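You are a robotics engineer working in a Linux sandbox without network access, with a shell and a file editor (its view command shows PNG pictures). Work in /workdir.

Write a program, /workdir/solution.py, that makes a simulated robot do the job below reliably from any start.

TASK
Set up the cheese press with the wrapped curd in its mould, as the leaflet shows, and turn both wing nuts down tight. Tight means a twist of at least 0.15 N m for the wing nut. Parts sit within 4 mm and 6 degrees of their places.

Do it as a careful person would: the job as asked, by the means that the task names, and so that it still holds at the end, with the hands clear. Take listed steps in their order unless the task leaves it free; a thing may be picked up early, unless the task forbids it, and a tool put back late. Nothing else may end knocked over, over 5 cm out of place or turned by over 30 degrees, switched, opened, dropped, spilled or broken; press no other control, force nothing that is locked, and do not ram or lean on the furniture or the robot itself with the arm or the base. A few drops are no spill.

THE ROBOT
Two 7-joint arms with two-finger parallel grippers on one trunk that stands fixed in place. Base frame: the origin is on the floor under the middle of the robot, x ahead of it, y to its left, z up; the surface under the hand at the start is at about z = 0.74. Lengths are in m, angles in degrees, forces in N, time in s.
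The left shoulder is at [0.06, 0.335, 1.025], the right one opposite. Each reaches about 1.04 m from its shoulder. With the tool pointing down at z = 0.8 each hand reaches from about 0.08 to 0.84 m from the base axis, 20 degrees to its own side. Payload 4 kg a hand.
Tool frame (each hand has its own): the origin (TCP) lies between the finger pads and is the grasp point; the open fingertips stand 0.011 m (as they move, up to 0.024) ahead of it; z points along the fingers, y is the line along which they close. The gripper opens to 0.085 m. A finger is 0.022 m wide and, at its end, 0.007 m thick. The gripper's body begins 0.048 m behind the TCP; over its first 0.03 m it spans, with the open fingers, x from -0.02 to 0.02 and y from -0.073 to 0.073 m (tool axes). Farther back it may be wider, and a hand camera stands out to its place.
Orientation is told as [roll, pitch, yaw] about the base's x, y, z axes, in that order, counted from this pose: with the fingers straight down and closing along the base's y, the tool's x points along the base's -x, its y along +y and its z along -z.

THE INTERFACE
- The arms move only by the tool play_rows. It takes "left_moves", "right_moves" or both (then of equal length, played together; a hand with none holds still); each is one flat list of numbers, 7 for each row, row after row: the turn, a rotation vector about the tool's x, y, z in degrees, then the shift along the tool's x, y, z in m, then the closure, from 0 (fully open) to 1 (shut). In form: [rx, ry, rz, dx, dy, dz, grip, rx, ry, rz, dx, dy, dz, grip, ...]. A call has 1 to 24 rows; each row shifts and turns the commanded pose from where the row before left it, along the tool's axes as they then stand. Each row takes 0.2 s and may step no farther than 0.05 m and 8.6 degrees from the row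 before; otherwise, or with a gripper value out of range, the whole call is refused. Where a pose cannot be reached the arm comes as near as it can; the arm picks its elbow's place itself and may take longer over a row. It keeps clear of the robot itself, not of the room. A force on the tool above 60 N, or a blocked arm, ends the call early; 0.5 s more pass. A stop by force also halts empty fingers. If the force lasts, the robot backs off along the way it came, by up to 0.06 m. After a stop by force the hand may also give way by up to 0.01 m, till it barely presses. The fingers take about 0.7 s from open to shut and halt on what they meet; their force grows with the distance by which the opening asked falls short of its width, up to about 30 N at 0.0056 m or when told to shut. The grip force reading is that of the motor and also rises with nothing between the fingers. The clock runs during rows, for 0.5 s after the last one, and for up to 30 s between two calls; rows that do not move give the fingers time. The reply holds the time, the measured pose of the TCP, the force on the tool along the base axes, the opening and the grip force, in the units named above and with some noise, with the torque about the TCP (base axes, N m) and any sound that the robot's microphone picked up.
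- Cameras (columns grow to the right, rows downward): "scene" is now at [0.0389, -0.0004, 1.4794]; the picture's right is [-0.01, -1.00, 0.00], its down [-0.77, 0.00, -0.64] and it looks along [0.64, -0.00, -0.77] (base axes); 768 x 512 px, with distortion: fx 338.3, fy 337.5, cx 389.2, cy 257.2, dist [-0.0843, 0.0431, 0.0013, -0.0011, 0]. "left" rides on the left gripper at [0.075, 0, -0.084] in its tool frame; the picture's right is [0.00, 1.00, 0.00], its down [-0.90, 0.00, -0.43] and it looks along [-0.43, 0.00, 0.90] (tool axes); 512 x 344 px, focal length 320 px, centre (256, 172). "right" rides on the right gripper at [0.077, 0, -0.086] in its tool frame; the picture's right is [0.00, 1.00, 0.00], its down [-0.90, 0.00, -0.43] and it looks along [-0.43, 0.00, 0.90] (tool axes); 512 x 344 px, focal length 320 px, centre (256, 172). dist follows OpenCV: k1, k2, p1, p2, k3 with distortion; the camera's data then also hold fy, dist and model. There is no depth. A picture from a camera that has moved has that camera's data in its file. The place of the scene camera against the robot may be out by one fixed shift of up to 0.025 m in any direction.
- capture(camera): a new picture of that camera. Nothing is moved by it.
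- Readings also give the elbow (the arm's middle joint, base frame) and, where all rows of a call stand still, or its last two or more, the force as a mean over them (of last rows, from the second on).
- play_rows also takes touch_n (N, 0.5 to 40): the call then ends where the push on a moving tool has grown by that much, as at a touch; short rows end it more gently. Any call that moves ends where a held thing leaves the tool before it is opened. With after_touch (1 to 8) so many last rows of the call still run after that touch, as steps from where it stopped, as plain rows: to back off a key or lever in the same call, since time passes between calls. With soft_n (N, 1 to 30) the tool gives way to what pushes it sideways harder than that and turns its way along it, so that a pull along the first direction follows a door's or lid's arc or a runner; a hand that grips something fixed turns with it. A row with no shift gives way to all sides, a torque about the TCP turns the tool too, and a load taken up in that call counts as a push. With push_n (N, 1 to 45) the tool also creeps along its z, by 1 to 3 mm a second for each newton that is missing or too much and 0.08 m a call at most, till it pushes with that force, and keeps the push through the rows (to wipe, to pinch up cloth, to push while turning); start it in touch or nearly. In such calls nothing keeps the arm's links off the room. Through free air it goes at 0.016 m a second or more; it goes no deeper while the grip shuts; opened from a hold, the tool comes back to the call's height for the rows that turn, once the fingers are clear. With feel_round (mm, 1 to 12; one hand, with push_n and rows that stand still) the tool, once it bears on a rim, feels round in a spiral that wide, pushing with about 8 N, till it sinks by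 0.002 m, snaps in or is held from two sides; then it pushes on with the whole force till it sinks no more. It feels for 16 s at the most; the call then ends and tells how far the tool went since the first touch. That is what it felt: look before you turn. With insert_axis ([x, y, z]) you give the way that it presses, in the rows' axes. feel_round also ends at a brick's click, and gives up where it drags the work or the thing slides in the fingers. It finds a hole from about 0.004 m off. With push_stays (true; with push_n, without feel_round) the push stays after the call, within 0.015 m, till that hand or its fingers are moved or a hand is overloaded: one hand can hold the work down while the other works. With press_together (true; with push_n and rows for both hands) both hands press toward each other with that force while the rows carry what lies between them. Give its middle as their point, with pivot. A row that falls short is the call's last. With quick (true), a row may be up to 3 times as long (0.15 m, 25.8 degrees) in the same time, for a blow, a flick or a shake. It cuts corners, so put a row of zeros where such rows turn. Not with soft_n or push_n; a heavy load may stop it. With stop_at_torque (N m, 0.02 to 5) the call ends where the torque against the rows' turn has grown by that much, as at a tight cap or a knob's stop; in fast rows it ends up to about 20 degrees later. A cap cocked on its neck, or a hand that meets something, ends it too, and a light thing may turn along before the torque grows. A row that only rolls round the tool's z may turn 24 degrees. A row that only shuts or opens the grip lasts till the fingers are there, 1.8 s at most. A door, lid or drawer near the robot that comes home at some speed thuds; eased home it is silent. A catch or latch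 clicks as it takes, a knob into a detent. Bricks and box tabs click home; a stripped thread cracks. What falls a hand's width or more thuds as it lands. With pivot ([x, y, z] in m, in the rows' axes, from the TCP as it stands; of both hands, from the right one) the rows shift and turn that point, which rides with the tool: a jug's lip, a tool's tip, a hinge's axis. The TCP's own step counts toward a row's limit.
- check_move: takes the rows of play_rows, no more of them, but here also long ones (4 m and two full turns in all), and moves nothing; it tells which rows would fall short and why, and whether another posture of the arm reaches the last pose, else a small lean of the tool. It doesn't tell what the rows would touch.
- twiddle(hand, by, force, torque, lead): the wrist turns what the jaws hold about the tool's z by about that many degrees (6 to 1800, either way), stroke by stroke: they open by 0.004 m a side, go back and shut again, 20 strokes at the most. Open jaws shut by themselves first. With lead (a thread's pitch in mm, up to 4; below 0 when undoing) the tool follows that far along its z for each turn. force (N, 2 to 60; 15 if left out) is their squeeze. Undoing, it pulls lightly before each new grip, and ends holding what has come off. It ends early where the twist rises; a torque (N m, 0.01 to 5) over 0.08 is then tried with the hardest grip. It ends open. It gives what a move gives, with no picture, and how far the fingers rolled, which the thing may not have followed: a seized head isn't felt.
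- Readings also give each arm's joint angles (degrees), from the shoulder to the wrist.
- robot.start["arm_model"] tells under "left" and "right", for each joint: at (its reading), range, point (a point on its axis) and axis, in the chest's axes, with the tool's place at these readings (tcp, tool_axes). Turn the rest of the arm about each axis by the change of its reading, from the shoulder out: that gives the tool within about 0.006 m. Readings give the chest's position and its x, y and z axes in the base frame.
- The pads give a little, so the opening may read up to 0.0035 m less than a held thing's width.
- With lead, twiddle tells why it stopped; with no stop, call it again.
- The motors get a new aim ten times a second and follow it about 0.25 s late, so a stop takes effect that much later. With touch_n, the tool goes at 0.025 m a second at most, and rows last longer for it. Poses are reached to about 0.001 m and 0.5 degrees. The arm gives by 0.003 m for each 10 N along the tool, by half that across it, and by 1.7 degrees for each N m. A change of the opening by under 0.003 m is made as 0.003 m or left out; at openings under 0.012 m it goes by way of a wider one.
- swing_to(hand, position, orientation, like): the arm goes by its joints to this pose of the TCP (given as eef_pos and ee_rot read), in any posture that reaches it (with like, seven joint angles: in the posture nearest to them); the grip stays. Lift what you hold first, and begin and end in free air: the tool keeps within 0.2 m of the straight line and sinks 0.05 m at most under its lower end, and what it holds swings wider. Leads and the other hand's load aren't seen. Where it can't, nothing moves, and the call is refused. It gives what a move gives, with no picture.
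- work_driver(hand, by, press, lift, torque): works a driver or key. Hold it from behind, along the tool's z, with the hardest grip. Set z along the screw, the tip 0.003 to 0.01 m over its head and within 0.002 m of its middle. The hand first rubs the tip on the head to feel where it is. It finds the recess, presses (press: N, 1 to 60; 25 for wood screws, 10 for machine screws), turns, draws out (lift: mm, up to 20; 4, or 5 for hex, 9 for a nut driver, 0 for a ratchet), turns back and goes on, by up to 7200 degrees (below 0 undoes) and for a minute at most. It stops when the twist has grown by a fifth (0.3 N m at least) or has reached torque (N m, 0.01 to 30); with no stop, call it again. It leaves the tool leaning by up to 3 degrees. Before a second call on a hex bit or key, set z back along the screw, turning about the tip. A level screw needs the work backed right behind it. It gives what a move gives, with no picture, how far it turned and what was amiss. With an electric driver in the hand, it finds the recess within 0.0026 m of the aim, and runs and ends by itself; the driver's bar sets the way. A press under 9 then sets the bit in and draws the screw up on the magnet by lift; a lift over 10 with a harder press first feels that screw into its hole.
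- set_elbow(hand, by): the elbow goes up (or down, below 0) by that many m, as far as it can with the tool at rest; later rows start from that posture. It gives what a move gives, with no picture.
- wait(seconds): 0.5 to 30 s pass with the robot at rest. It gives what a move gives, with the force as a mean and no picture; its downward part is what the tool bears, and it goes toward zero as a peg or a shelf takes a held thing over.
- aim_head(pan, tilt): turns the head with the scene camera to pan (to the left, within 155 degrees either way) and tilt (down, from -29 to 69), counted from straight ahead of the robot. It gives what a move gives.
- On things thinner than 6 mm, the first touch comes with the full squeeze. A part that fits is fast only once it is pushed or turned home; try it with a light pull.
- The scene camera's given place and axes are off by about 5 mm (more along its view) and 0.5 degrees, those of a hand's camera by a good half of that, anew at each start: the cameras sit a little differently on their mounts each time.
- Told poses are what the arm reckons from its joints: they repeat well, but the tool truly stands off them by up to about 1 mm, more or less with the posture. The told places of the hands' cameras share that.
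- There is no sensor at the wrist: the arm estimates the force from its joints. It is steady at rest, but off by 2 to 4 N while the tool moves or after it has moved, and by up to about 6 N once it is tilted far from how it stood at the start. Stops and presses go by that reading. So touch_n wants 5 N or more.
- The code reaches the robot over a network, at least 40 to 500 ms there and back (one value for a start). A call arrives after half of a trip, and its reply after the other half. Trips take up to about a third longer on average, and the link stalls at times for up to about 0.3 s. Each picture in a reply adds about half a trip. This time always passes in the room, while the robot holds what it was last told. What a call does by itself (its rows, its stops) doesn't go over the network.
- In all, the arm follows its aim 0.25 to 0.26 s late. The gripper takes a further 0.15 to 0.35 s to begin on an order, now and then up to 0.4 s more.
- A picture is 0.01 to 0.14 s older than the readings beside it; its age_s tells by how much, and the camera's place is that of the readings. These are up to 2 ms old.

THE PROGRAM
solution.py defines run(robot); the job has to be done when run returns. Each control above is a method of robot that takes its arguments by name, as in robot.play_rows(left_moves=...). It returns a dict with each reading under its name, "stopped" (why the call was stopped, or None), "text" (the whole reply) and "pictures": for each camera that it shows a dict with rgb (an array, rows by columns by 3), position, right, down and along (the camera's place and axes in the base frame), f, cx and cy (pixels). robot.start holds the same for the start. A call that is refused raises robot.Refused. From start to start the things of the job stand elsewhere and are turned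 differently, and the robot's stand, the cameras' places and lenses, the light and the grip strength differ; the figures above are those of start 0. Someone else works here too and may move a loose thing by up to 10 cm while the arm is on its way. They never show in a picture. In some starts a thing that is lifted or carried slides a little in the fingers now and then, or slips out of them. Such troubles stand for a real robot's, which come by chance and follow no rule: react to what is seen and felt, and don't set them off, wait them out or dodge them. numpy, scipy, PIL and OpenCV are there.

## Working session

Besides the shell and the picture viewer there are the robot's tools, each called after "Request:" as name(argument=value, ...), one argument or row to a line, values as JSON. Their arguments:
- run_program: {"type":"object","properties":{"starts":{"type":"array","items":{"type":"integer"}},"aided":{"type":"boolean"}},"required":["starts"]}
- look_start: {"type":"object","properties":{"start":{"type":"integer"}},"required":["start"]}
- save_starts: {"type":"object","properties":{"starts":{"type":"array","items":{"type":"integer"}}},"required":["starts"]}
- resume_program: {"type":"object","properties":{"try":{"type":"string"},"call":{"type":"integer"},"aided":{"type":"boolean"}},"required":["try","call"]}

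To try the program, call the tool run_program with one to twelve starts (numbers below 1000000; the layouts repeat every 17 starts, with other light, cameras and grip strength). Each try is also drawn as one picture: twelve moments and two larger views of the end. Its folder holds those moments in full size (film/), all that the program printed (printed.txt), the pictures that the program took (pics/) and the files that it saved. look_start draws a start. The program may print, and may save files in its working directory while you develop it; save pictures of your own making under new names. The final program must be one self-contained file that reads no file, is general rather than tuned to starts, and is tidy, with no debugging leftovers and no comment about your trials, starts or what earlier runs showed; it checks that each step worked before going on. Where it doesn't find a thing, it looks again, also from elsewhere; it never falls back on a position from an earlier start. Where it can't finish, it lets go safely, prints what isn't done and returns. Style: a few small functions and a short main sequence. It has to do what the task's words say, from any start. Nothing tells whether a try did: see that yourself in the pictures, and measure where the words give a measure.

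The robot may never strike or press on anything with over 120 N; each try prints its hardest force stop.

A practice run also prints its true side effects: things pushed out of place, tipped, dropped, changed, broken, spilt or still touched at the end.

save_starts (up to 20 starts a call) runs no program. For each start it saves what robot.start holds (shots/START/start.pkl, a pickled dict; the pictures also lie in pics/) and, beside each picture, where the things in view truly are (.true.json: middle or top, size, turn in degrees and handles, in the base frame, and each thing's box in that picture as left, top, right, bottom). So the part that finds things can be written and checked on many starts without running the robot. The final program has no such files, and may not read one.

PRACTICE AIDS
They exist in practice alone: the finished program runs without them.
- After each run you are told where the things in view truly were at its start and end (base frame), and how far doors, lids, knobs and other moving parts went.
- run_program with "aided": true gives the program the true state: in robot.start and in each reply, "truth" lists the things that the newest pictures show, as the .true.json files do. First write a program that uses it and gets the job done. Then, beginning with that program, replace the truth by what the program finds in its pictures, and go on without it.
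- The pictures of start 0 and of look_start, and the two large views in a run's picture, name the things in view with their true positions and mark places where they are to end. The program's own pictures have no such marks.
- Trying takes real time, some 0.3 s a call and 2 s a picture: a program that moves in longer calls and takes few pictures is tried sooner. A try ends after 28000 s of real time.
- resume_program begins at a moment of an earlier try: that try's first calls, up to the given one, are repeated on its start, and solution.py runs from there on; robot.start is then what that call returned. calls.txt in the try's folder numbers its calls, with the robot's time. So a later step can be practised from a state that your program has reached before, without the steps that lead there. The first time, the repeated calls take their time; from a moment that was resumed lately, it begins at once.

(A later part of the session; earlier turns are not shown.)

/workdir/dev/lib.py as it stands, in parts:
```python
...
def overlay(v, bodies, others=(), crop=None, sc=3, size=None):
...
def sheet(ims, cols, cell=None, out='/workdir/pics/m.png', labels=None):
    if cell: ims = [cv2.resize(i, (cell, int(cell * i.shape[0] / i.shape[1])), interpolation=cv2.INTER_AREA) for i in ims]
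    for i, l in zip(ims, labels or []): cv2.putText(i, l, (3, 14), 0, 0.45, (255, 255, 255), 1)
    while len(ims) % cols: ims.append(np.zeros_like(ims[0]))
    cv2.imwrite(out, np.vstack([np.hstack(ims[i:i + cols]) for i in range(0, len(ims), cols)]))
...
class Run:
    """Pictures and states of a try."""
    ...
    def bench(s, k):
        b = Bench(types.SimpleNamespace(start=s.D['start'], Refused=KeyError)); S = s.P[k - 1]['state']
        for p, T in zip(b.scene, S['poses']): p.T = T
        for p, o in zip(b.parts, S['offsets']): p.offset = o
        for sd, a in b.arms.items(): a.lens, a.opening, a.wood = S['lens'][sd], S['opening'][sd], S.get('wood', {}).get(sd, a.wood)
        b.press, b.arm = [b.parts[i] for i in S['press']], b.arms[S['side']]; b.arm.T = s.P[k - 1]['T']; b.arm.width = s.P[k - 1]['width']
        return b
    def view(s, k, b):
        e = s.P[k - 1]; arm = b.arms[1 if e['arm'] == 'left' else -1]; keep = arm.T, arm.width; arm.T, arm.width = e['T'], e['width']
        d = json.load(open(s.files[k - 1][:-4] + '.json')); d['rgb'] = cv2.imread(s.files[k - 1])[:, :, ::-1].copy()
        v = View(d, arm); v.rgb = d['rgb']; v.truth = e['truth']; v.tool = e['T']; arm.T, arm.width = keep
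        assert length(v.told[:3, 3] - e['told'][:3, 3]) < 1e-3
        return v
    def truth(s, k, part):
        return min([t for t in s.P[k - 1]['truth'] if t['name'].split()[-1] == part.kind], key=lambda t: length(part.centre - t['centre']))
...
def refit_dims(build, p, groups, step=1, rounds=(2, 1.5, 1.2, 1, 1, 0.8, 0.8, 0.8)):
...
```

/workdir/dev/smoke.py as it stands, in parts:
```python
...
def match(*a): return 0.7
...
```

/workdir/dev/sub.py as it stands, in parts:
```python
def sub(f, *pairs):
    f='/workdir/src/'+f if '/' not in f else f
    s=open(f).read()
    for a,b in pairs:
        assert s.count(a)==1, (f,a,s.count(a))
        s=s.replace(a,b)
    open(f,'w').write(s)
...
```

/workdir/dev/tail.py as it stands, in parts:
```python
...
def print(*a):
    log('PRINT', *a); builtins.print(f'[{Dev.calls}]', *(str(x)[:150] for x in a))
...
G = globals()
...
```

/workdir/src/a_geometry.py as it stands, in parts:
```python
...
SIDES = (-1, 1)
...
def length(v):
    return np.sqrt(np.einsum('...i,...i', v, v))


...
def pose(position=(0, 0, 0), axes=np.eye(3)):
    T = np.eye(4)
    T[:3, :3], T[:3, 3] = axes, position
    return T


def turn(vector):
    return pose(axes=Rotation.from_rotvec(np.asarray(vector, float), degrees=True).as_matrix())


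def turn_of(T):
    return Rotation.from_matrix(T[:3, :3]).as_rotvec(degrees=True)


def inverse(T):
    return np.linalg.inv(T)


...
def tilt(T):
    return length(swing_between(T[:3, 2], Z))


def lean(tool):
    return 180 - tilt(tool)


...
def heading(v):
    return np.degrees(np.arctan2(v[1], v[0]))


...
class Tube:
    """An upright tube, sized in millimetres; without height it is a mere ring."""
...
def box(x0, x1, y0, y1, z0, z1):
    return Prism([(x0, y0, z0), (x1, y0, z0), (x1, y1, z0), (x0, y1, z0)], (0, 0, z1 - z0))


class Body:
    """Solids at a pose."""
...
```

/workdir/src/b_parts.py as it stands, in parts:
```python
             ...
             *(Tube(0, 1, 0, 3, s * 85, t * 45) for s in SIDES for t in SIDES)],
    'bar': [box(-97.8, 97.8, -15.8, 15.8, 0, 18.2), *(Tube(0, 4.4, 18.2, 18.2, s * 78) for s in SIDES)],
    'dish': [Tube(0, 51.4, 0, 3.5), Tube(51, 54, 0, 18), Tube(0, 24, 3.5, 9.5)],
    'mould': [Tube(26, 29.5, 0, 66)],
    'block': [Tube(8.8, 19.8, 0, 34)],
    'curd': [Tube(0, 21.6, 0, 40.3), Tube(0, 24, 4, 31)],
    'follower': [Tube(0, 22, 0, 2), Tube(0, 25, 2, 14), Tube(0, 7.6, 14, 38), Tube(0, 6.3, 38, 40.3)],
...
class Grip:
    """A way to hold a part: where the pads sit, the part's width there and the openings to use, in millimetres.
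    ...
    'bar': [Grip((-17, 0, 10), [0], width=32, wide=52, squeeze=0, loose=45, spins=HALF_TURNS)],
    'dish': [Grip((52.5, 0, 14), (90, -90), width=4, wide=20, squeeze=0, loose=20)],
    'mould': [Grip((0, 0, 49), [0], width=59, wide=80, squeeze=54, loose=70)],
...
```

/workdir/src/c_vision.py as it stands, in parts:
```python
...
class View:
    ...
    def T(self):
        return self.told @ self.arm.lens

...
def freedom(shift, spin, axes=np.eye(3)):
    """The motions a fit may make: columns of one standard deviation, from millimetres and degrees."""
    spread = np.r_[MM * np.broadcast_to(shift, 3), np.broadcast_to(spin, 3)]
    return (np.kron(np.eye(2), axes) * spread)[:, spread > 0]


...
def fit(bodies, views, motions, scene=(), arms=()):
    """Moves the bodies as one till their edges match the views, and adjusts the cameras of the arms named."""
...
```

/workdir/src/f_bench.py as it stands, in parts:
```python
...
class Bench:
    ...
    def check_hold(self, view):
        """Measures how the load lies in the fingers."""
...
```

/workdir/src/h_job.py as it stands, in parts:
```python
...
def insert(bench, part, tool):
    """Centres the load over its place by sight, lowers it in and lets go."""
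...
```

View /workdir/pics/m.png

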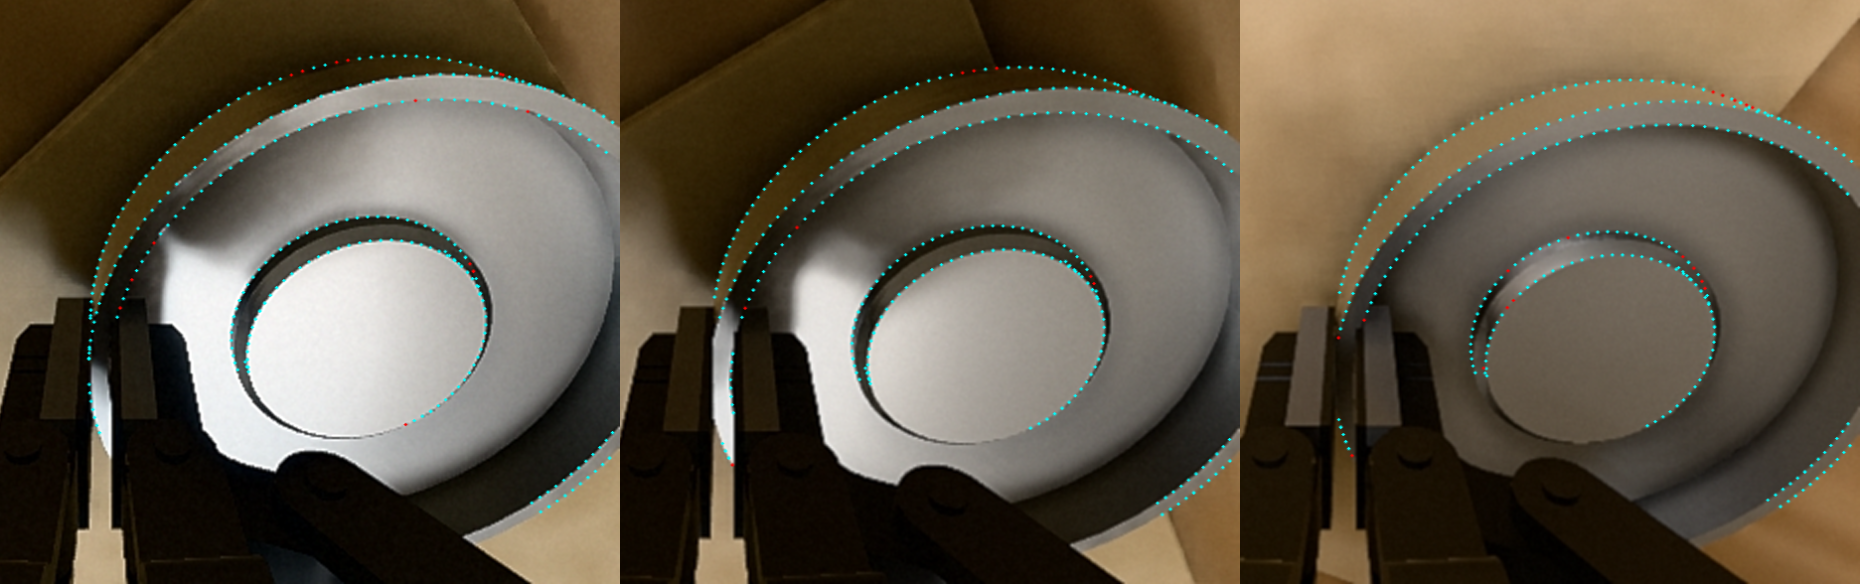

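```bash
cd /workdir && export OMP_NUM_THREADS=1 OPENBLAS_NUM_THREADS=1; cat dev/sub.py; python - <<'E'
import sys; sys.path.insert(0,'dev')
from sub import *
sub('src/b_parts.py',("'dish': [Tube(0, 51.4, 0, 3.5), Tube(51, 54, 0, 18), Tube(0, 24, 3.5, 9.5)],","'dish': [Tube(0, 51, 0, 3.7), Tube(50.1, 54, 1.2, 18), Tube(0, 49.8, 4, 4), Tube(0, 25, 4, 4), Tube(0, 23, 3, 10)],"),("Grip((52.5, 0, 14)","Grip((52, 0, 14)"))
E
cat > dev/t31.py <<'E'
import sys; sys.path.insert(0,'dev')
from lib import *
import collections
res=collections.defaultdict(list); ims=collections.defaultdict(list)
runs=sys.argv[1:] or [f'023_start{s}' for s in (18,19,20,21,22,24,25,27,30,31,32,33)]
for name in runs:
    r=Run(name); hold=None
    for k,e in enumerate(r.P,1):
        if e['load'] is None: hold=None; continue
        b=r.bench(k); v=r.view(k,b); d=b.parts[e['load']]; arm=b.arm
        if hold is not None: d.T=arm.T@hold
        arm.load=d; arm.holds=lambda: True
        fq=[]; f0=globals()['fit']
        try: b.check_hold(v)
        except Trouble: print('trouble',name,k,d.kind)
        hold=inverse(arm.T)@d.T; q=match([(v,d)],b.scene)
        try: t=r.truth(k,d)
        except ValueError: continue
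        err=1000*(d.centre-t['centre']); res[d.kind].append([*err,tilt(d.T)-t['tilt'],q])
        if length(err)>3 or abs(tilt(d.T)-t['tilt'])>3: print(name,k,d.kind,np.round(err,1),round(tilt(d.T),1),t['tilt'],round(q,2))
        if len(ims[d.kind])<2 and name[-2:] in ('20','27')[len(ims[d.kind])] : ims[d.kind].append(overlay(v,[d],b.scene,sc=2)[130:,230:800].copy())
for kind,a in res.items():
    a=np.array(a); print(kind,len(a),'med',np.round(np.median(a,0),2),'mad',np.round(1.48*np.median(abs(a-np.median(a,0)),0),2),'minq',np.sort(a[:,4])[:3])
sheet([i for k in ('dish','mould','curd','follower','block','bar') for i in ims[k]],4,450)
E
python dev/t31.py
```

```text
def sub(f, *pairs):
    f='/workdir/src/'+f if '/' not in f else f
    s=open(f).read()
    for a,b in pairs:
        assert s.count(a)==1, (f,a,s.count(a))
        s=s.replace(a,b)
    open(f,'w').write(s)
def cut(f, a, b, new=''):
    f='/workdir/src/'+f if '/' not in f else f
    s=open(f).read(); i=s.index(a); j=s.index(b,i+1) if b else len(s)
    open(f,'w').write(s[:i]+new+s[j:])
023_start18 54 curd [-2.3 -0.6 -2.1] 1.9 1 0.52
023_start18 161 nut [ 2.3 -1.3  2.7] 0.7 1 0.7
023_start19 56 curd [-2.  -0.3 12. ] 1.4 0 0.32
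trouble 023_start19 57 curd
023_start19 57 curd [-290.3  419.3  106. ] 3.3 0 0.17
023_start19 82 curd [-0.9  0.6 -2.8] 3.7 0 0.42
023_start19 83 curd [ 1.2 -3.2 -2.9] 4.0 0 0.44
023_start19 84 curd [ 1.3 -3.6 -2.5] 2.5 4 0.46
023_start22 56 curd [-1.6 -1.8 -2.9] 1.6 0 0.51
023_start22 57 curd [ 2.9 -2.3 -3.7] 4.5 1 0.47
023_start22 58 curd [ 3.4 -1.9 -2.7] 3.3 4 0.46
023_start24 63 curd [-2.1 -2.7 -3.3] 1.4 0 0.52
023_start24 64 curd [ 0.2 -1.5 -3.6] 2.0 0 0.44
023_start25 17 base [-1.   0.6 -4.1] 1.5 1 0.79
023_start25 109 curd [-0.8  2.4 -2.3] 1.7 0 0.46
023_start25 147 bar [-0.7  3.4  0.5] 1.2 1 0.54
023_start27 85 curd [-1.  -0.5 -1. ] 7.3 0 0.43
023_start27 86 curd [-0.2 -2.6 -0.4] 7.5 0 0.41
023_start27 87 curd [-1.  -1.9 -0.5] 1.7 7 0.46
023_start27 123 bar [-0.5  3.4  0.7] 0.8 0 0.47
023_start30 152 nut [1.1 0.  2.8] 90.2 90 0.7
023_start31 17 base [-2.3  1.9 -2.6] 1.9 2 0.67
023_start31 57 curd [-2.1 -1.7 -2.3] 1.7 0 0.51
023_start31 58 curd [-2.1 -2.5 -2.1] 0.9 1 0.56
023_start31 169 nut [0.7 0.2 0.4] 128.7 132 0.69
023_start32 81 follower [-0.1 -4.1 14.5] 15.3 16 0.41
023_start32 177 nut [-0.9 -2.4 -2. ] 2.5 0 0.64
023_start32 178 nut [-0.8 -2.5 -2.2] 2.7 3 0.63
023_start33 17 base [ 3.   0.6 -3.3] 2.6 1 0.73
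trouble 023_start33 27 dish
023_start33 27 dish [-0.3 -4.8 12. ] 2.0 8 0.29
base 12 med [0.03 0.36 0.54 0.44 0.75] mad [1.17 0.48 0.85 0.34 0.04] minq [0.6709 0.718  0.7204]
dish 56 med [-0.1   0.32  0.47 -0.16  0.76] mad [0.62 0.74 0.47 0.58 0.04] minq [0.2946 0.719  0.72  ]
mould 37 med [-0.17 -0.66  1.1   0.24  0.64] mad [0.83 0.97 0.58 0.54 0.04] minq [0.5931 0.601  0.6013]
curd 35 med [-0.83 -1.22 -1.89  1.49  0.46] mad [1.59 1.36 1.34 0.89 0.03] minq [0.1746 0.3164 0.41  ]
follower 34 med [0.13 0.22 1.17 0.37 0.63] mad [0.47 0.49 0.46 0.76 0.04] minq [0.4108 0.5032 0.5521]
block 33 med [0.32 0.05 0.91 0.23 0.71] mad [0.66 0.63 0.61 0.16 0.03] minq [0.6404 0.6661 0.6664]
bar 33 med [0.13 0.01 0.82 0.25 0.72] mad [0.7  0.88 0.51 0.45 0.05] minq [0.4673 0.5404 0.589 ]
nut 97 med [ 0.4  -0.49  0.77 -0.05  0.72] mad [1.1  1.   0.79 0.85 0.04] minq [0.509  0.6073 0.6234]
```

View /workdir/pics/m.png

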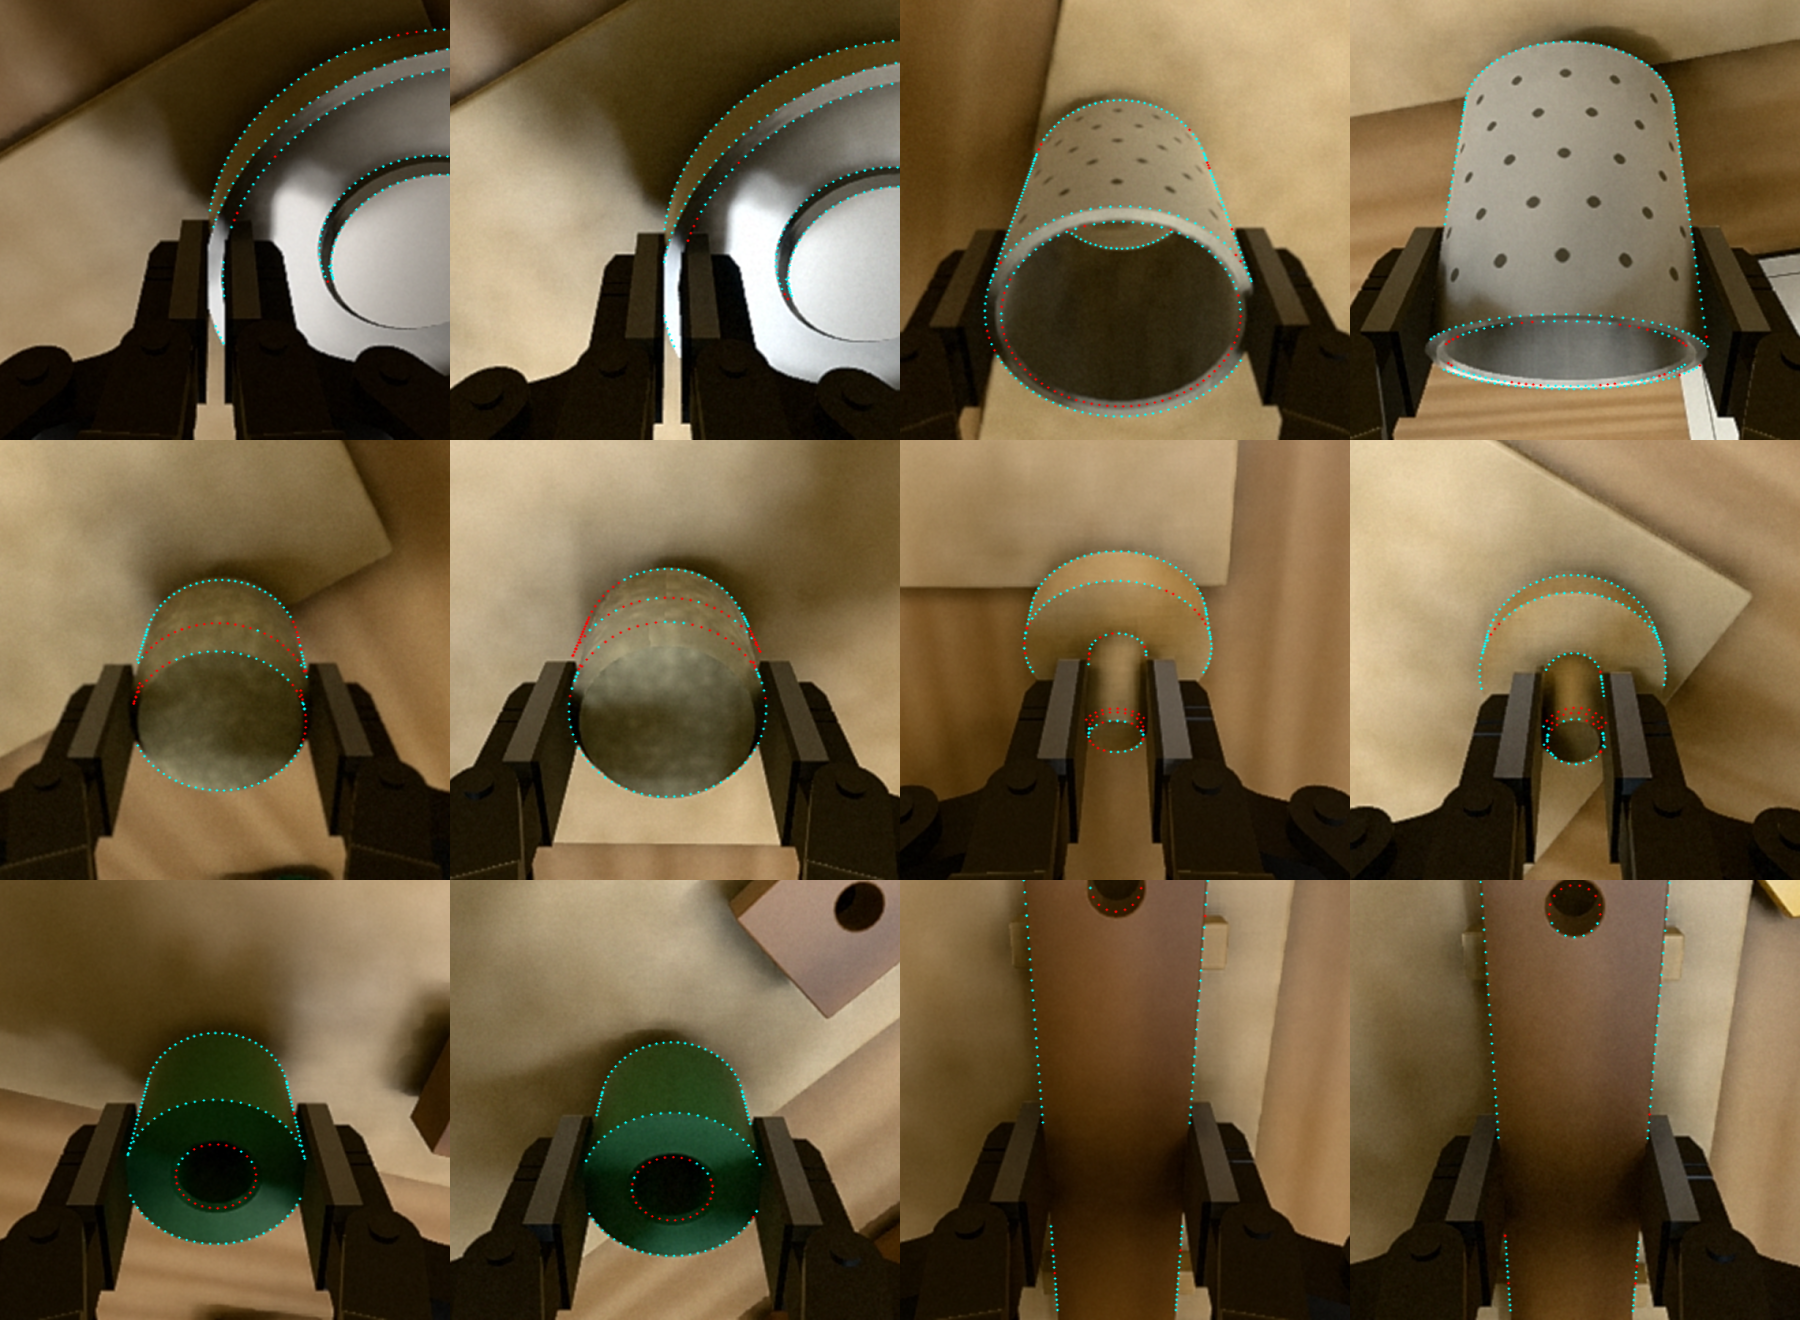

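```bash
cd /workdir && export OMP_NUM_THREADS=1 OPENBLAS_NUM_THREADS=1; cat > dev/t32.py <<'E'
import sys; sys.path.insert(0,'dev')
from lib import *
def collect(idx,half,starts=(18,19,20,21,22,24,25,27,30,31,32),multi=True):
    groups=[]
    for s in starts:
        r=Run(f'023_start{s}')
        ks=[i+1 for i,e in enumerate(r.P) if e['load']==idx]; k=ks[0] if s!=19 or idx!=3 else ks[2]
        b=r.bench(k+2); v=r.view(k,b); d=r.bench(k).parts[idx]; t=r.truth(k,d)
        if t['tilt']>1: continue
        d.T=pose([*t['centre'][:2], t['centre'][2]-half])@turn(heading(d.T[:,0])*Z); fit([d],[v],freedom(1,0.3))
        groups.append(dict(T=d.T,views=[v]))
        vs=[r.view(j,b) for j in range(k-4,k)]; t=r.truth(k-1,d)
        if t['tilt']==0 and multi:
            d.T=pose([*t['centre'][:2], t['centre'][2]-half])@turn(heading(d.T[:,0])*Z)
            if fit([d],vs,freedom(1.5,0.3))>0.35: groups.append(dict(T=d.T,views=vs))
    return groups
if __name__=='__main__':
    g=collect(3,.020)
    def build(p): return [Tube(0,p[0],p[5],p[1]),Tube(0,p[2],p[3],p[4])]
    p=refit_dims(build,[21.6,40,23.8,4,22,2],g,2,rounds=(3,2,1.5,1.2,1,1))
    ims=[overlay(G['views'][-1],[Body(build(p),2,G['T'])],sc=3,crop=Body(build(p),2,G['T'])) for G in g]
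    ims+=[overlay(v,[],sc=3,crop=Body(build(p),2,G['T'])) for G in g[:3] for v in G['views']]
    sheet(ims[:6]+ims[-6:],6,300)
    g=collect(6,.009)
    def build(p): return [box(-p[0],p[0],-p[1],p[1],0,p[2]), *(Tube(0,p[3],p[2],p[2],s*p[4]) for s in SIDES)]
    p=refit_dims(build,[97.8,15.8,18.2,4.8,78],g,2,rounds=(3,2,1.5,1.2,1,1))
E
python dev/t32.py | cut -c1-130
```

```text
[21.6  39.83 24.04  3.47 21.41  2.  ] [0.47 0.45 0.36 0.38 0.42 0.38 0.44 0.4  0.47 0.51 0.48 0.5  0.47 0.43 0.34 0.46 0.53 0.45 0
[21.56 39.71 24.13  3.35 20.76  2.  ] [0.46 0.48 0.36 0.38 0.41 0.42 0.46 0.42 0.48 0.54 0.49 0.55 0.48 0.46 0.34 0.49 0.55 0.47 0
[21.48 39.72 24.16  3.21 20.26  2.  ] [0.47 0.48 0.35 0.37 0.41 0.43 0.43 0.42 0.49 0.53 0.51 0.55 0.48 0.46 0.35 0.49 0.54 0.47 0
[21.37 39.79 24.16  2.97 20.    2.  ] [0.48 0.49 0.35 0.37 0.4  0.43 0.45 0.43 0.48 0.53 0.52 0.56 0.5  0.47 0.35 0.49 0.54 0.47 0
[21.27 39.9  24.13  2.69 19.89  2.  ] [0.48 0.49 0.35 0.37 0.41 0.44 0.47 0.43 0.47 0.54 0.54 0.57 0.5  0.47 0.38 0.5  0.54 0.48 0
[21.16 39.98 24.12  2.53 19.78  2.  ] [0.49 0.49 0.37 0.37 0.45 0.45 0.48 0.43 0.45 0.54 0.54 0.58 0.51 0.47 0.37 0.5  0.55 0.48 0
[97.7  15.85 17.95  4.91 77.81] [0.82 0.9  0.81 0.92 0.83 0.9  0.8  0.85 0.79 0.88 0.83 0.92 0.79 0.86 0.79 0.9  0.83 0.94 0.78 0.
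[97.74 15.84 17.85  4.87 77.89] [0.83 0.9  0.82 0.92 0.83 0.9  0.82 0.85 0.82 0.89 0.85 0.93 0.8  0.86 0.82 0.9  0.85 0.94 0.8  0.
[97.75 15.83 17.78  4.88 77.88] [0.82 0.9  0.82 0.92 0.83 0.91 0.82 0.85 0.81 0.89 0.85 0.93 0.8  0.86 0.82 0.9  0.84 0.94 0.8  0.
[97.76 15.82 17.78  4.88 77.88] [0.83 0.9  0.82 0.92 0.83 0.91 0.82 0.85 0.82 0.89 0.85 0.93 0.81 0.86 0.81 0.91 0.85 0.94 0.8  0.
[97.76 15.82 17.78  4.88 77.89] [0.82 0.9  0.82 0.92 0.83 0.91 0.81 0.85 0.82 0.89 0.85 0.93 0.81 0.86 0.81 0.91 0.85 0.94 0.8  0.
[97.76 15.82 17.77  4.88 77.89] [0.82 0.9  0.82 0.92 0.83 0.91 0.81 0.85 0.82 0.89 0.85 0.93 0.81 0.86 0.81 0.91 0.84 0.94 0.8  0.
```

View /workdir/pics/m.png

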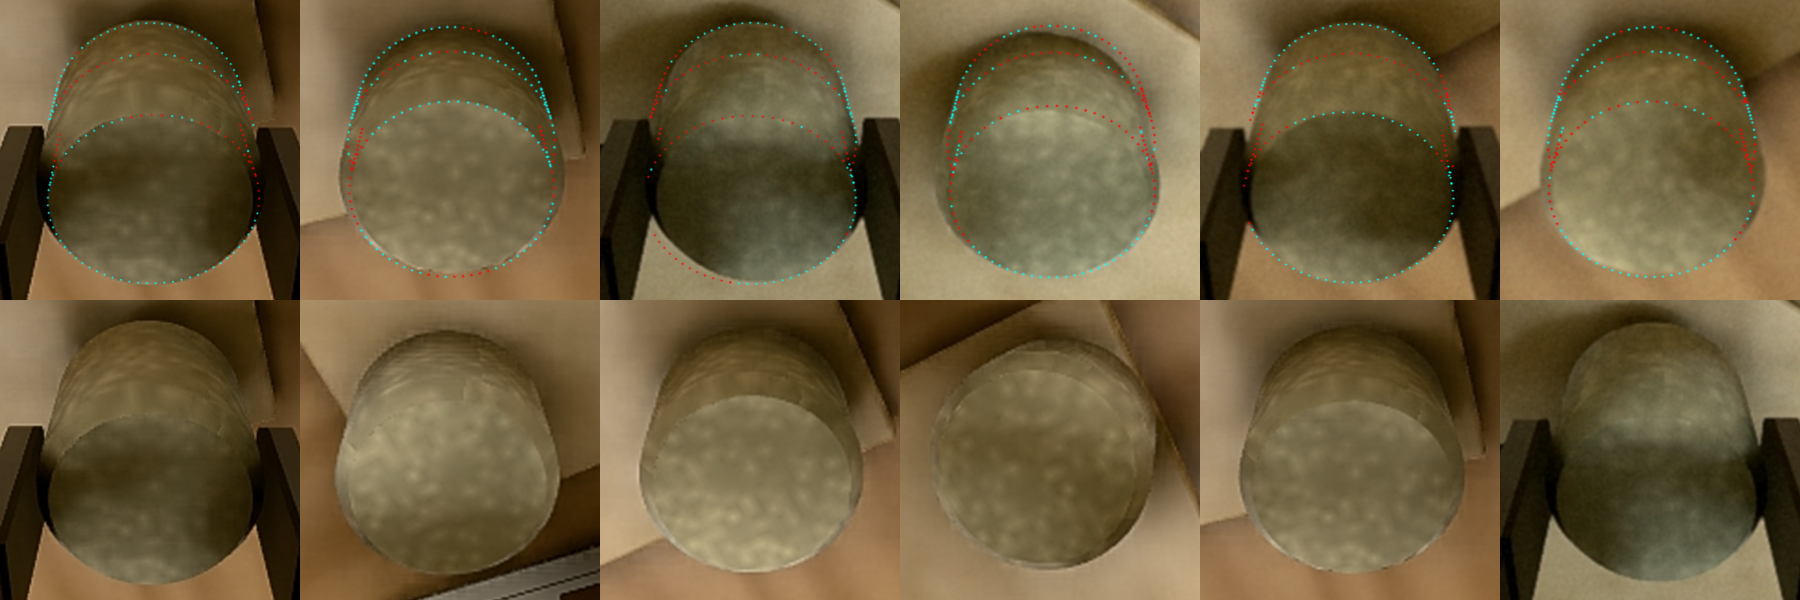

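```bash
cd /workdir && export OMP_NUM_THREADS=1 OPENBLAS_NUM_THREADS=1; cat > /tmp/a.py <<'E'
import sys; sys.path.insert(0,'dev')
from t32 import *
g0=collect(3,.020)
def build(p): return [Tube(0,p[0],0,p[1]),Tube(0,p[2],p[3],p[4])]
for p0 in ([21,40,24,3,36.5],[21.3,40,24,3,33.5]):
    g=[dict(G) for G in g0]
    p=refit_dims(build,p0,g,2,rounds=(2,1.5,1.2,1,1,1))
ims=[overlay(G['views'][-1],[Body(build(p),2,G['T'])],sc=3,crop=Body(build(p),2,G['T'])) for G in g]
sheet(ims[:12],6,300)
E
python /tmp/a.py | cut -c1-150 | sed -n '1p;6p;7p;12p'
```

```text
[21.1  40.25 24.12  2.61 35.24] [0.52 0.54 0.38 0.39 0.46 0.54 0.54 0.5  0.48 0.61 0.53 0.66 0.5  0.49 0.39 0.59 0.6  0.52 0.48 0.47]
[20.96 39.7  24.15  2.03 34.61] [0.53 0.54 0.38 0.38 0.53 0.53 0.54 0.48 0.57 0.63 0.6  0.66 0.53 0.48 0.39 0.59 0.64 0.52 0.56 0.46]
[21.24 39.69 24.22  2.87 33.07] [0.5  0.5  0.37 0.37 0.43 0.48 0.49 0.45 0.48 0.59 0.48 0.6  0.5  0.46 0.37 0.53 0.58 0.49 0.48 0.43]
[20.97 39.23 24.2   1.75 33.89] [0.52 0.55 0.38 0.38 0.48 0.54 0.53 0.47 0.55 0.62 0.59 0.66 0.52 0.48 0.37 0.6  0.59 0.53 0.52 0.45]
```

View /workdir/pics/m.png

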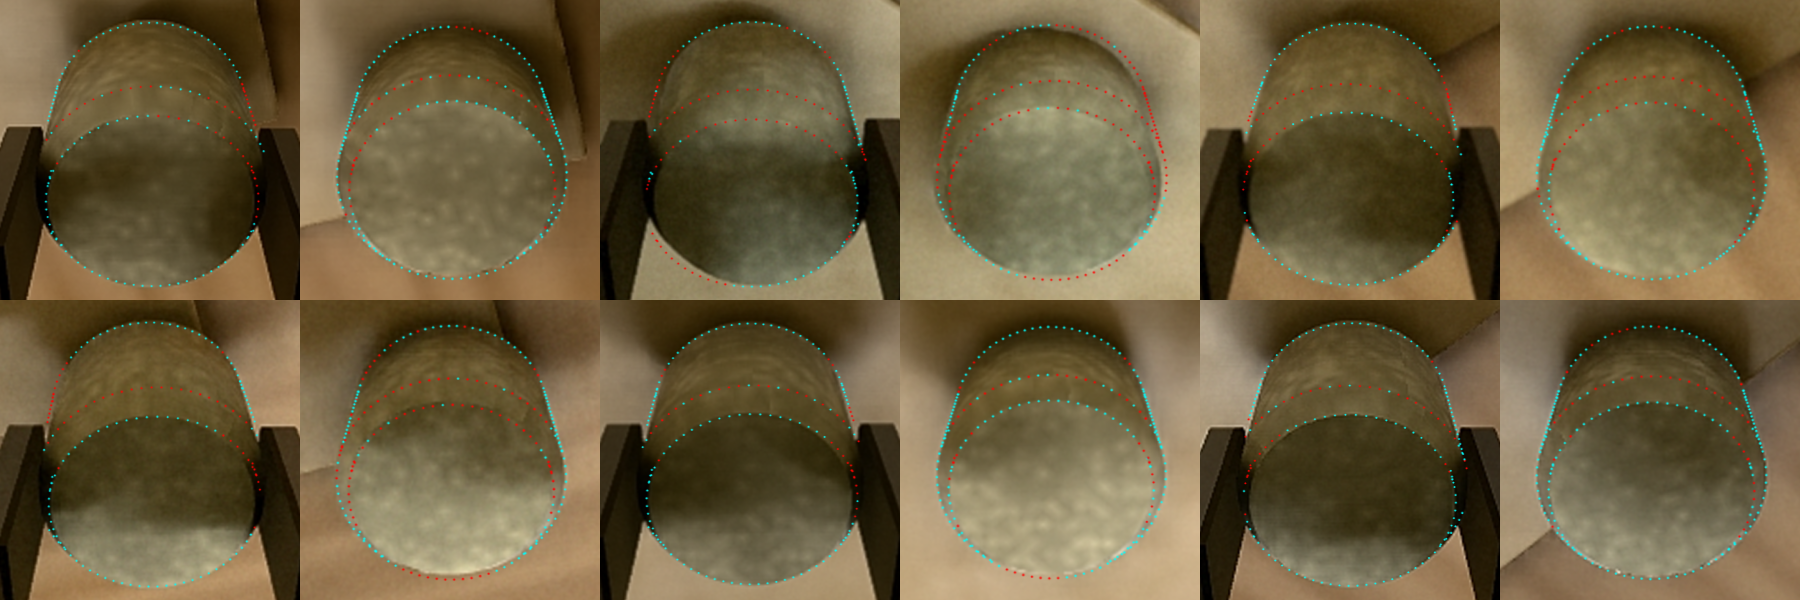

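```bash
cd /workdir && export OMP_NUM_THREADS=1 OPENBLAS_NUM_THREADS=1; python - <<'E'
import sys; sys.path.insert(0,'dev')
from sub import *
sub('src/b_parts.py',("[Tube(0, 21.6, 0, 40.3), Tube(0, 24, 4, 31)]","[Tube(0, 21, 0, 40), Tube(0, 24.1, 2.2, 35)]"),("0, 18.2), *(Tube(0, 4.4, 18.2, 18.2, s * 78)","0, 18), *(Tube(0, 4.9, 18, 18, s * 78)"))
E
cat > /tmp/a.py <<'E'
import sys; sys.path.insert(0,'dev')
from lib import *
r=Run('023_start25'); ims=[]
for k in (248,220):
    b=r.bench(k); arm=b.arms[-1]; print(k,arm.lens[:3,3]*1000,turn_of(arm.lens))
    v=r.view(247,b); print([round(match([(r.view(j,b),r.view(j,b).pads)],[]),2) for j in (7,8,9,245,246,247,248)])
    im=overlay(v,[v.pads],sc=4); ims.append(np.hstack([im[800:,100:700],im[800:,1350:1950]]))
sheet(ims,1)
for s in (18,19,20,21,22,24,25,27,30,31,32):
    r=Run(f'023_start{s}'); out=f'{s}'
    for side in SIDES:
        a=r.P[13]['state']['lens'][side]; z=r.P[min(len(r.P),220)-1]['state']['lens'][side]
        out+=f'  {np.round(a[:3,3]*1000,1)} {np.round(turn_of(a),1)} -> {np.round((z-a)[:3,3]*1000,1)} {np.round(turn_of(z)-turn_of(a),1)}'
    print(out)
E
python /tmp/a.py
```

```text
248 [ 2.8434 -0.1446  0.0133] [-0.0513 -0.0095  0.2777]
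[0.0, 0.0, 0.0, 0.0, 0.0, 0.0, 0.0]
220 [0.7754 0.9028 0.219 ] [ 0.1691 -0.0275  0.0091]
[0.0, 0.0, 0.0, 0.0, 0.0, 0.0, 0.0]
18  [-2.9 -0.4 -0.6] [ 0.1  0.3 -0.3] -> [ 0.3 -0.1 -0.1] [-0.   0.   0.4]  [ 1.4 -0.3 -2.8] [-0.3  0.2 -0.3] -> [ 0.2 -0.  -0.4] [ 0.1 -0.1  0.1]
19  [-1.8  0.2 -0.5] [-0.  -0.   0.3] -> [ 0.9  0.2 -0.2] [ 0.1 -0.1  0.3]  [1.6 3.5 4. ] [0.  0.2 0.2] -> [-0.2 -0.1  0.1] [ 0.1  0.  -0. ]
20  [ 1.9  0.1 -5.2] [-0.  -0.1  0.5] -> [-1.2  0.1  0.8] [ 0.1 -0.1  0. ]  [1.3 0.7 3. ] [-0.   0.1  0. ] -> [-0.2  0.6 -0.1] [-0.1  0.  -0. ]
21  [-3.1 -0.9 -2.6] [ 0.1 -0.1 -0.3] -> [ 0.7 -0.3  0.3] [0.  0.  0.5]  [ 0.9  1.5 -0.4] [ 0.1 -0.  -0.2] -> [-0.1 -1.1 -0.7] [-0.2  0.1 -0.2]
22  [-0.8  3.  -2.3] [-0.4  0.1  0.1] -> [-0.1 -0.   0.3] [0. 0. 0.]  [-3.3  2.6 -2.2] [0.5 0.3 0.1] -> [-0.1 -0.1 -0.2] [0.1 0.  0. ]
24  [-0.5 -1.7 -1.9] [-0.2  0.1 -0.1] -> [0.2 1.1 1.5] [-0.  -0.1  0.3]  [1.3 1.2 6.4] [0.1 0.2 0.1] -> [1.  0.6 0. ] [-0.1 -0.   0.1]
25  [ 3.2 -0.   0.1] [-0.  -0.1  0.3] -> [-2.4  0.9  0.1] [ 0.2  0.1 -0.3]  [-3.9  1.8 -5.8] [-0.5  0.2 -0.1] -> [-0.2  2.1 -4.2] [ 0.2 -0.   0.2]
27  [0.  1.8 1.8] [ 0.  -0.1  0. ] -> [ 0.6 -0.1  1.2] [-0.   0.1 -0.1]  [-0.2 -1.3  5.4] [ 0.2 -0.1 -0.2] -> [-0.  -0.3  0.2] [-0.1  0.2 -0.1]
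30  [-2.5  0.4 -1.5] [-0.1  0.2 -0.1] -> [ 0.  -0.4 -1.4] [ 0.   0.2 -0. ]  [-0.4  1.1  4. ] [-0.1  0.   0.2] -> [ 0.2 -0.6 -0.3] [-0.1 -0.   0.1]
31  [-0.4  1.  -2. ] [ 0.1 -0.1  0. ] -> [-0.1 -0.2  0.1] [-0.1  0.   0. ]  [-0.6 -0.3 -7.3] [ 0.3  0.4 -0.2] -> [ 0.7 -0.1 -0. ] [-0.1 -0.1  0. ]
32  [ 0.2  1.  -1.8] [0.4 0.3 0.5] -> [-0.7 -0.6  0.3] [-0.3  0.1 -0.1]  [-2.2  2.7 -3.2] [ 0.3  0.2 -0. ] -> [ 0.1 -0.2 -0.2] [-0.1 -0.2  0. ]
```

View /workdir/pics/m.png

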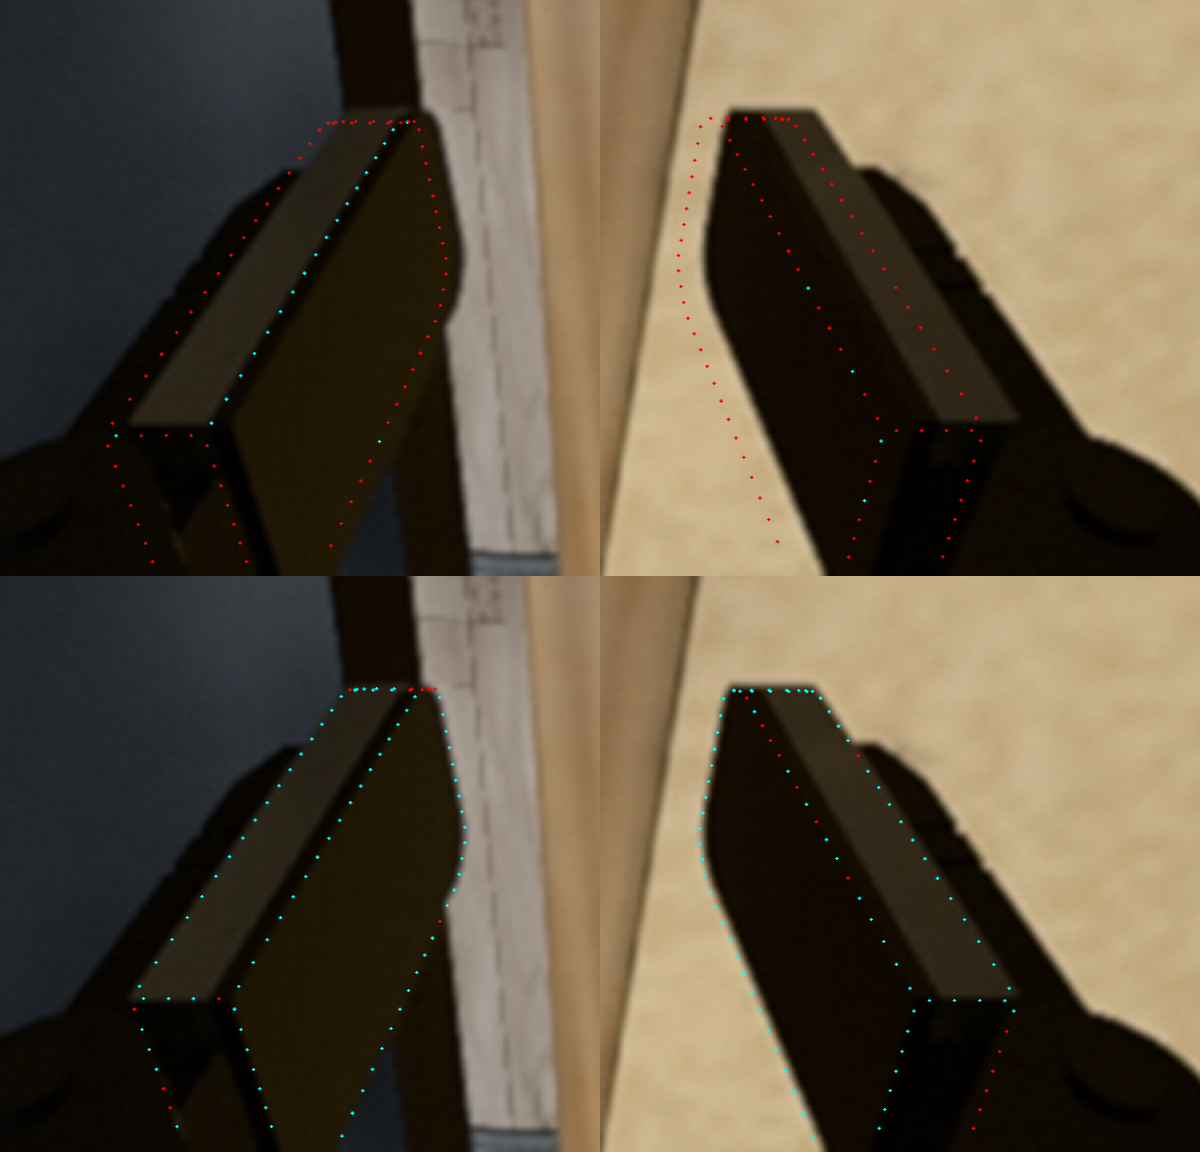

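```bash
cd /workdir && export OMP_NUM_THREADS=1 OPENBLAS_NUM_THREADS=1; cat > /tmp/a.py <<'E'
import sys; sys.path.insert(0,'dev')
from lib import *
r=Run('023_start25')
for name,side in (('right',-1),):
  for k in [k for k,e in enumerate(r.P[:250],1) if e['arm']==name and e['width']>.08][::4]:
    e=r.P[k-1]; M=inverse(e['T'])@e['told']; b=r.bench(k); arm=b.arms[side]; arm.lens=np.eye(4); v=r.view(k,b)
    q=fit([],[v],freedom(0,0),arms=[arm])
    print(k,'yaw %4.0f lean %3.0f'%(heading(-e['T'][:,0]),lean(e['T'])),np.round(M[:3,3]*1000,1),np.round(turn_of(M),1),e['width'],'%.2f'%q,np.round(arm.lens[:3,3]*1000,1),np.round(turn_of(arm.lens),2))
E
python /tmp/a.py
```

```text
7 yaw -180 lean   7 [ 76.8  -0.8 -86.1] [-19.9 -20.   88.3] 0.0852 0.81 [2.5 0.2 0.1] [0.01 0.04 0.23]
11 yaw  180 lean   7 [ 76.8  -1.3 -86.3] [-19.9 -20.1  88.3] 0.0852 0.81 [2.9 0.  0.3] [0.02 0.03 0.24]
34 yaw -180 lean  25 [ 76.6  -1.  -86.3] [-19.8 -20.   88.3] 0.0852 0.80 [ 2.8 -0.1  0.2] [-0.02  0.02  0.23]
38 yaw  125 lean   0 [ 75.6  -1.1 -86.1] [-20.  -20.   88.3] 0.0852 0.76 [ 2.6 -1.1 -0.5] [-0.09  0.09  0.23]
65 yaw  180 lean   7 [ 76.6  -1.1 -86.2] [-19.9 -20.1  88.3] 0.0852 0.81 [ 2.9 -0.   0.1] [0.01 0.02 0.21]
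69 yaw  180 lean   7 [ 76.9  -1.  -86.5] [-19.9 -20.   88.3] 0.0852 0.81 [2.8 0.1 0.5] [-0.   -0.    0.24]
73 yaw  -85 lean   0 [ 77.1   0.9 -86.9] [-19.9 -19.9  88.4] 0.0852 0.72 [0.7 0.1 0.9] [-0.11 -0.06  0.08]
92 yaw -160 lean   0 [ 77.   -0.5 -86.4] [-19.9 -20.   88.3] 0.0852 0.78 [ 2.  -0.   0.3] [-0.17  0.05  0.02]
96 yaw  157 lean  15 [ 76.5  -0.7 -86.2] [-19.9 -20.1  88.3] 0.0852 0.83 [ 2.5 -0.2  0.1] [0.04 0.03 0.24]
103 yaw  -85 lean   0 [ 77.1   0.6 -86.4] [-19.9 -19.9  88.3] 0.0852 0.73 [1.1 0.4 0.6] [-0.07 -0.08  0.19]
107 yaw  -37 lean   0 [ 76.6   1.2 -86.3] [-20.  -19.8  88.3] 0.0852 0.76 [0.3 0.  0.3] [ 0.01 -0.09  0.18]
115 yaw  -10 lean   0 [ 75.8   1.  -86.3] [-20.  -19.9  88.4] 0.0848 0.81 [ 0.7 -0.8 -0.1] [-0.02 -0.12  0.1 ]
156 yaw  -10 lean   0 [ 75.9   1.  -86.1] [-20.1 -19.9  88.4] 0.0848 0.80 [ 0.7 -0.7 -0.3] [-0.01 -0.14  0.15]
162 yaw  157 lean   0 [ 76.2  -1.1 -86.4] [-20.  -20.   88.3] 0.0852 0.80 [ 2.6 -0.4  0.2] [0.04 0.04 0.19]
167 yaw -180 lean  25 [ 76.4  -0.9 -86. ] [-19.9 -20.1  88.3] 0.0852 0.79 [ 2.6 -0.3 -0.1] [-0.07  0.06  0.27]
171 yaw  180 lean  25 [ 76.8  -0.9 -86.3] [-19.9 -20.1  88.3] 0.0852 0.81 [ 2.6 -0.   0.5] [0.03 0.05 0.2 ]
185 yaw  -10 lean   0 [ 76.4   1.1 -86.6] [-20.1 -19.9  88.3] 0.0852 0.81 [ 0.6 -0.3  0.5] [ 0.05 -0.15  0.15]
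193 yaw  125 lean   0 [ 75.9  -1.  -86.3] [-20.  -20.1  88.3] 0.0848 0.74 [ 2.5 -1.   0.1] [-0.12  0.1   0.27]
197 yaw  143 lean   0 [ 76.2  -0.9 -86.3] [-20.  -20.1  88.3] 0.0848 0.73 [ 2.5 -0.6  0.1] [0.02 0.02 0.16]
201 yaw -113 lean   0 [ 77.6  -0.  -86.2] [-19.9 -20.   88.3] 0.0852 0.77 [1.8 0.9 0.6] [-0.04 -0.01  0.27]
207 yaw  151 lean   0 [ 76.   -1.  -86.3] [-19.9 -20.   88.3] 0.0852 0.76 [ 2.6 -0.5  0.1] [0.05 0.06 0.23]
217 yaw  125 lean   0 [ 76.1  -1.1 -86.6] [-20.  -20.   88.2] 0.0848 0.72 [ 2.5 -0.9  0.5] [-0.08  0.12  0.3 ]
229 yaw -180 lean   7 [ 76.5  -1.1 -86.2] [-19.9 -20.   88.3] 0.0852 0.81 [ 2.8 -0.1 -0.2] [-0.04  0.02  0.23]
233 yaw -180 lean   7 [ 76.6  -1.  -86.5] [-19.9 -20.1  88.3] 0.0852 0.78 [ 2.8 -0.2  0.3] [-0.    0.03  0.23]
247 yaw  -85 lean   0 [ 77.7   0.7 -86.4] [-19.9 -19.9  88.3] 0.0852 0.74 [0.9 0.7 0.6] [-0.15 -0.09  0.17]
```

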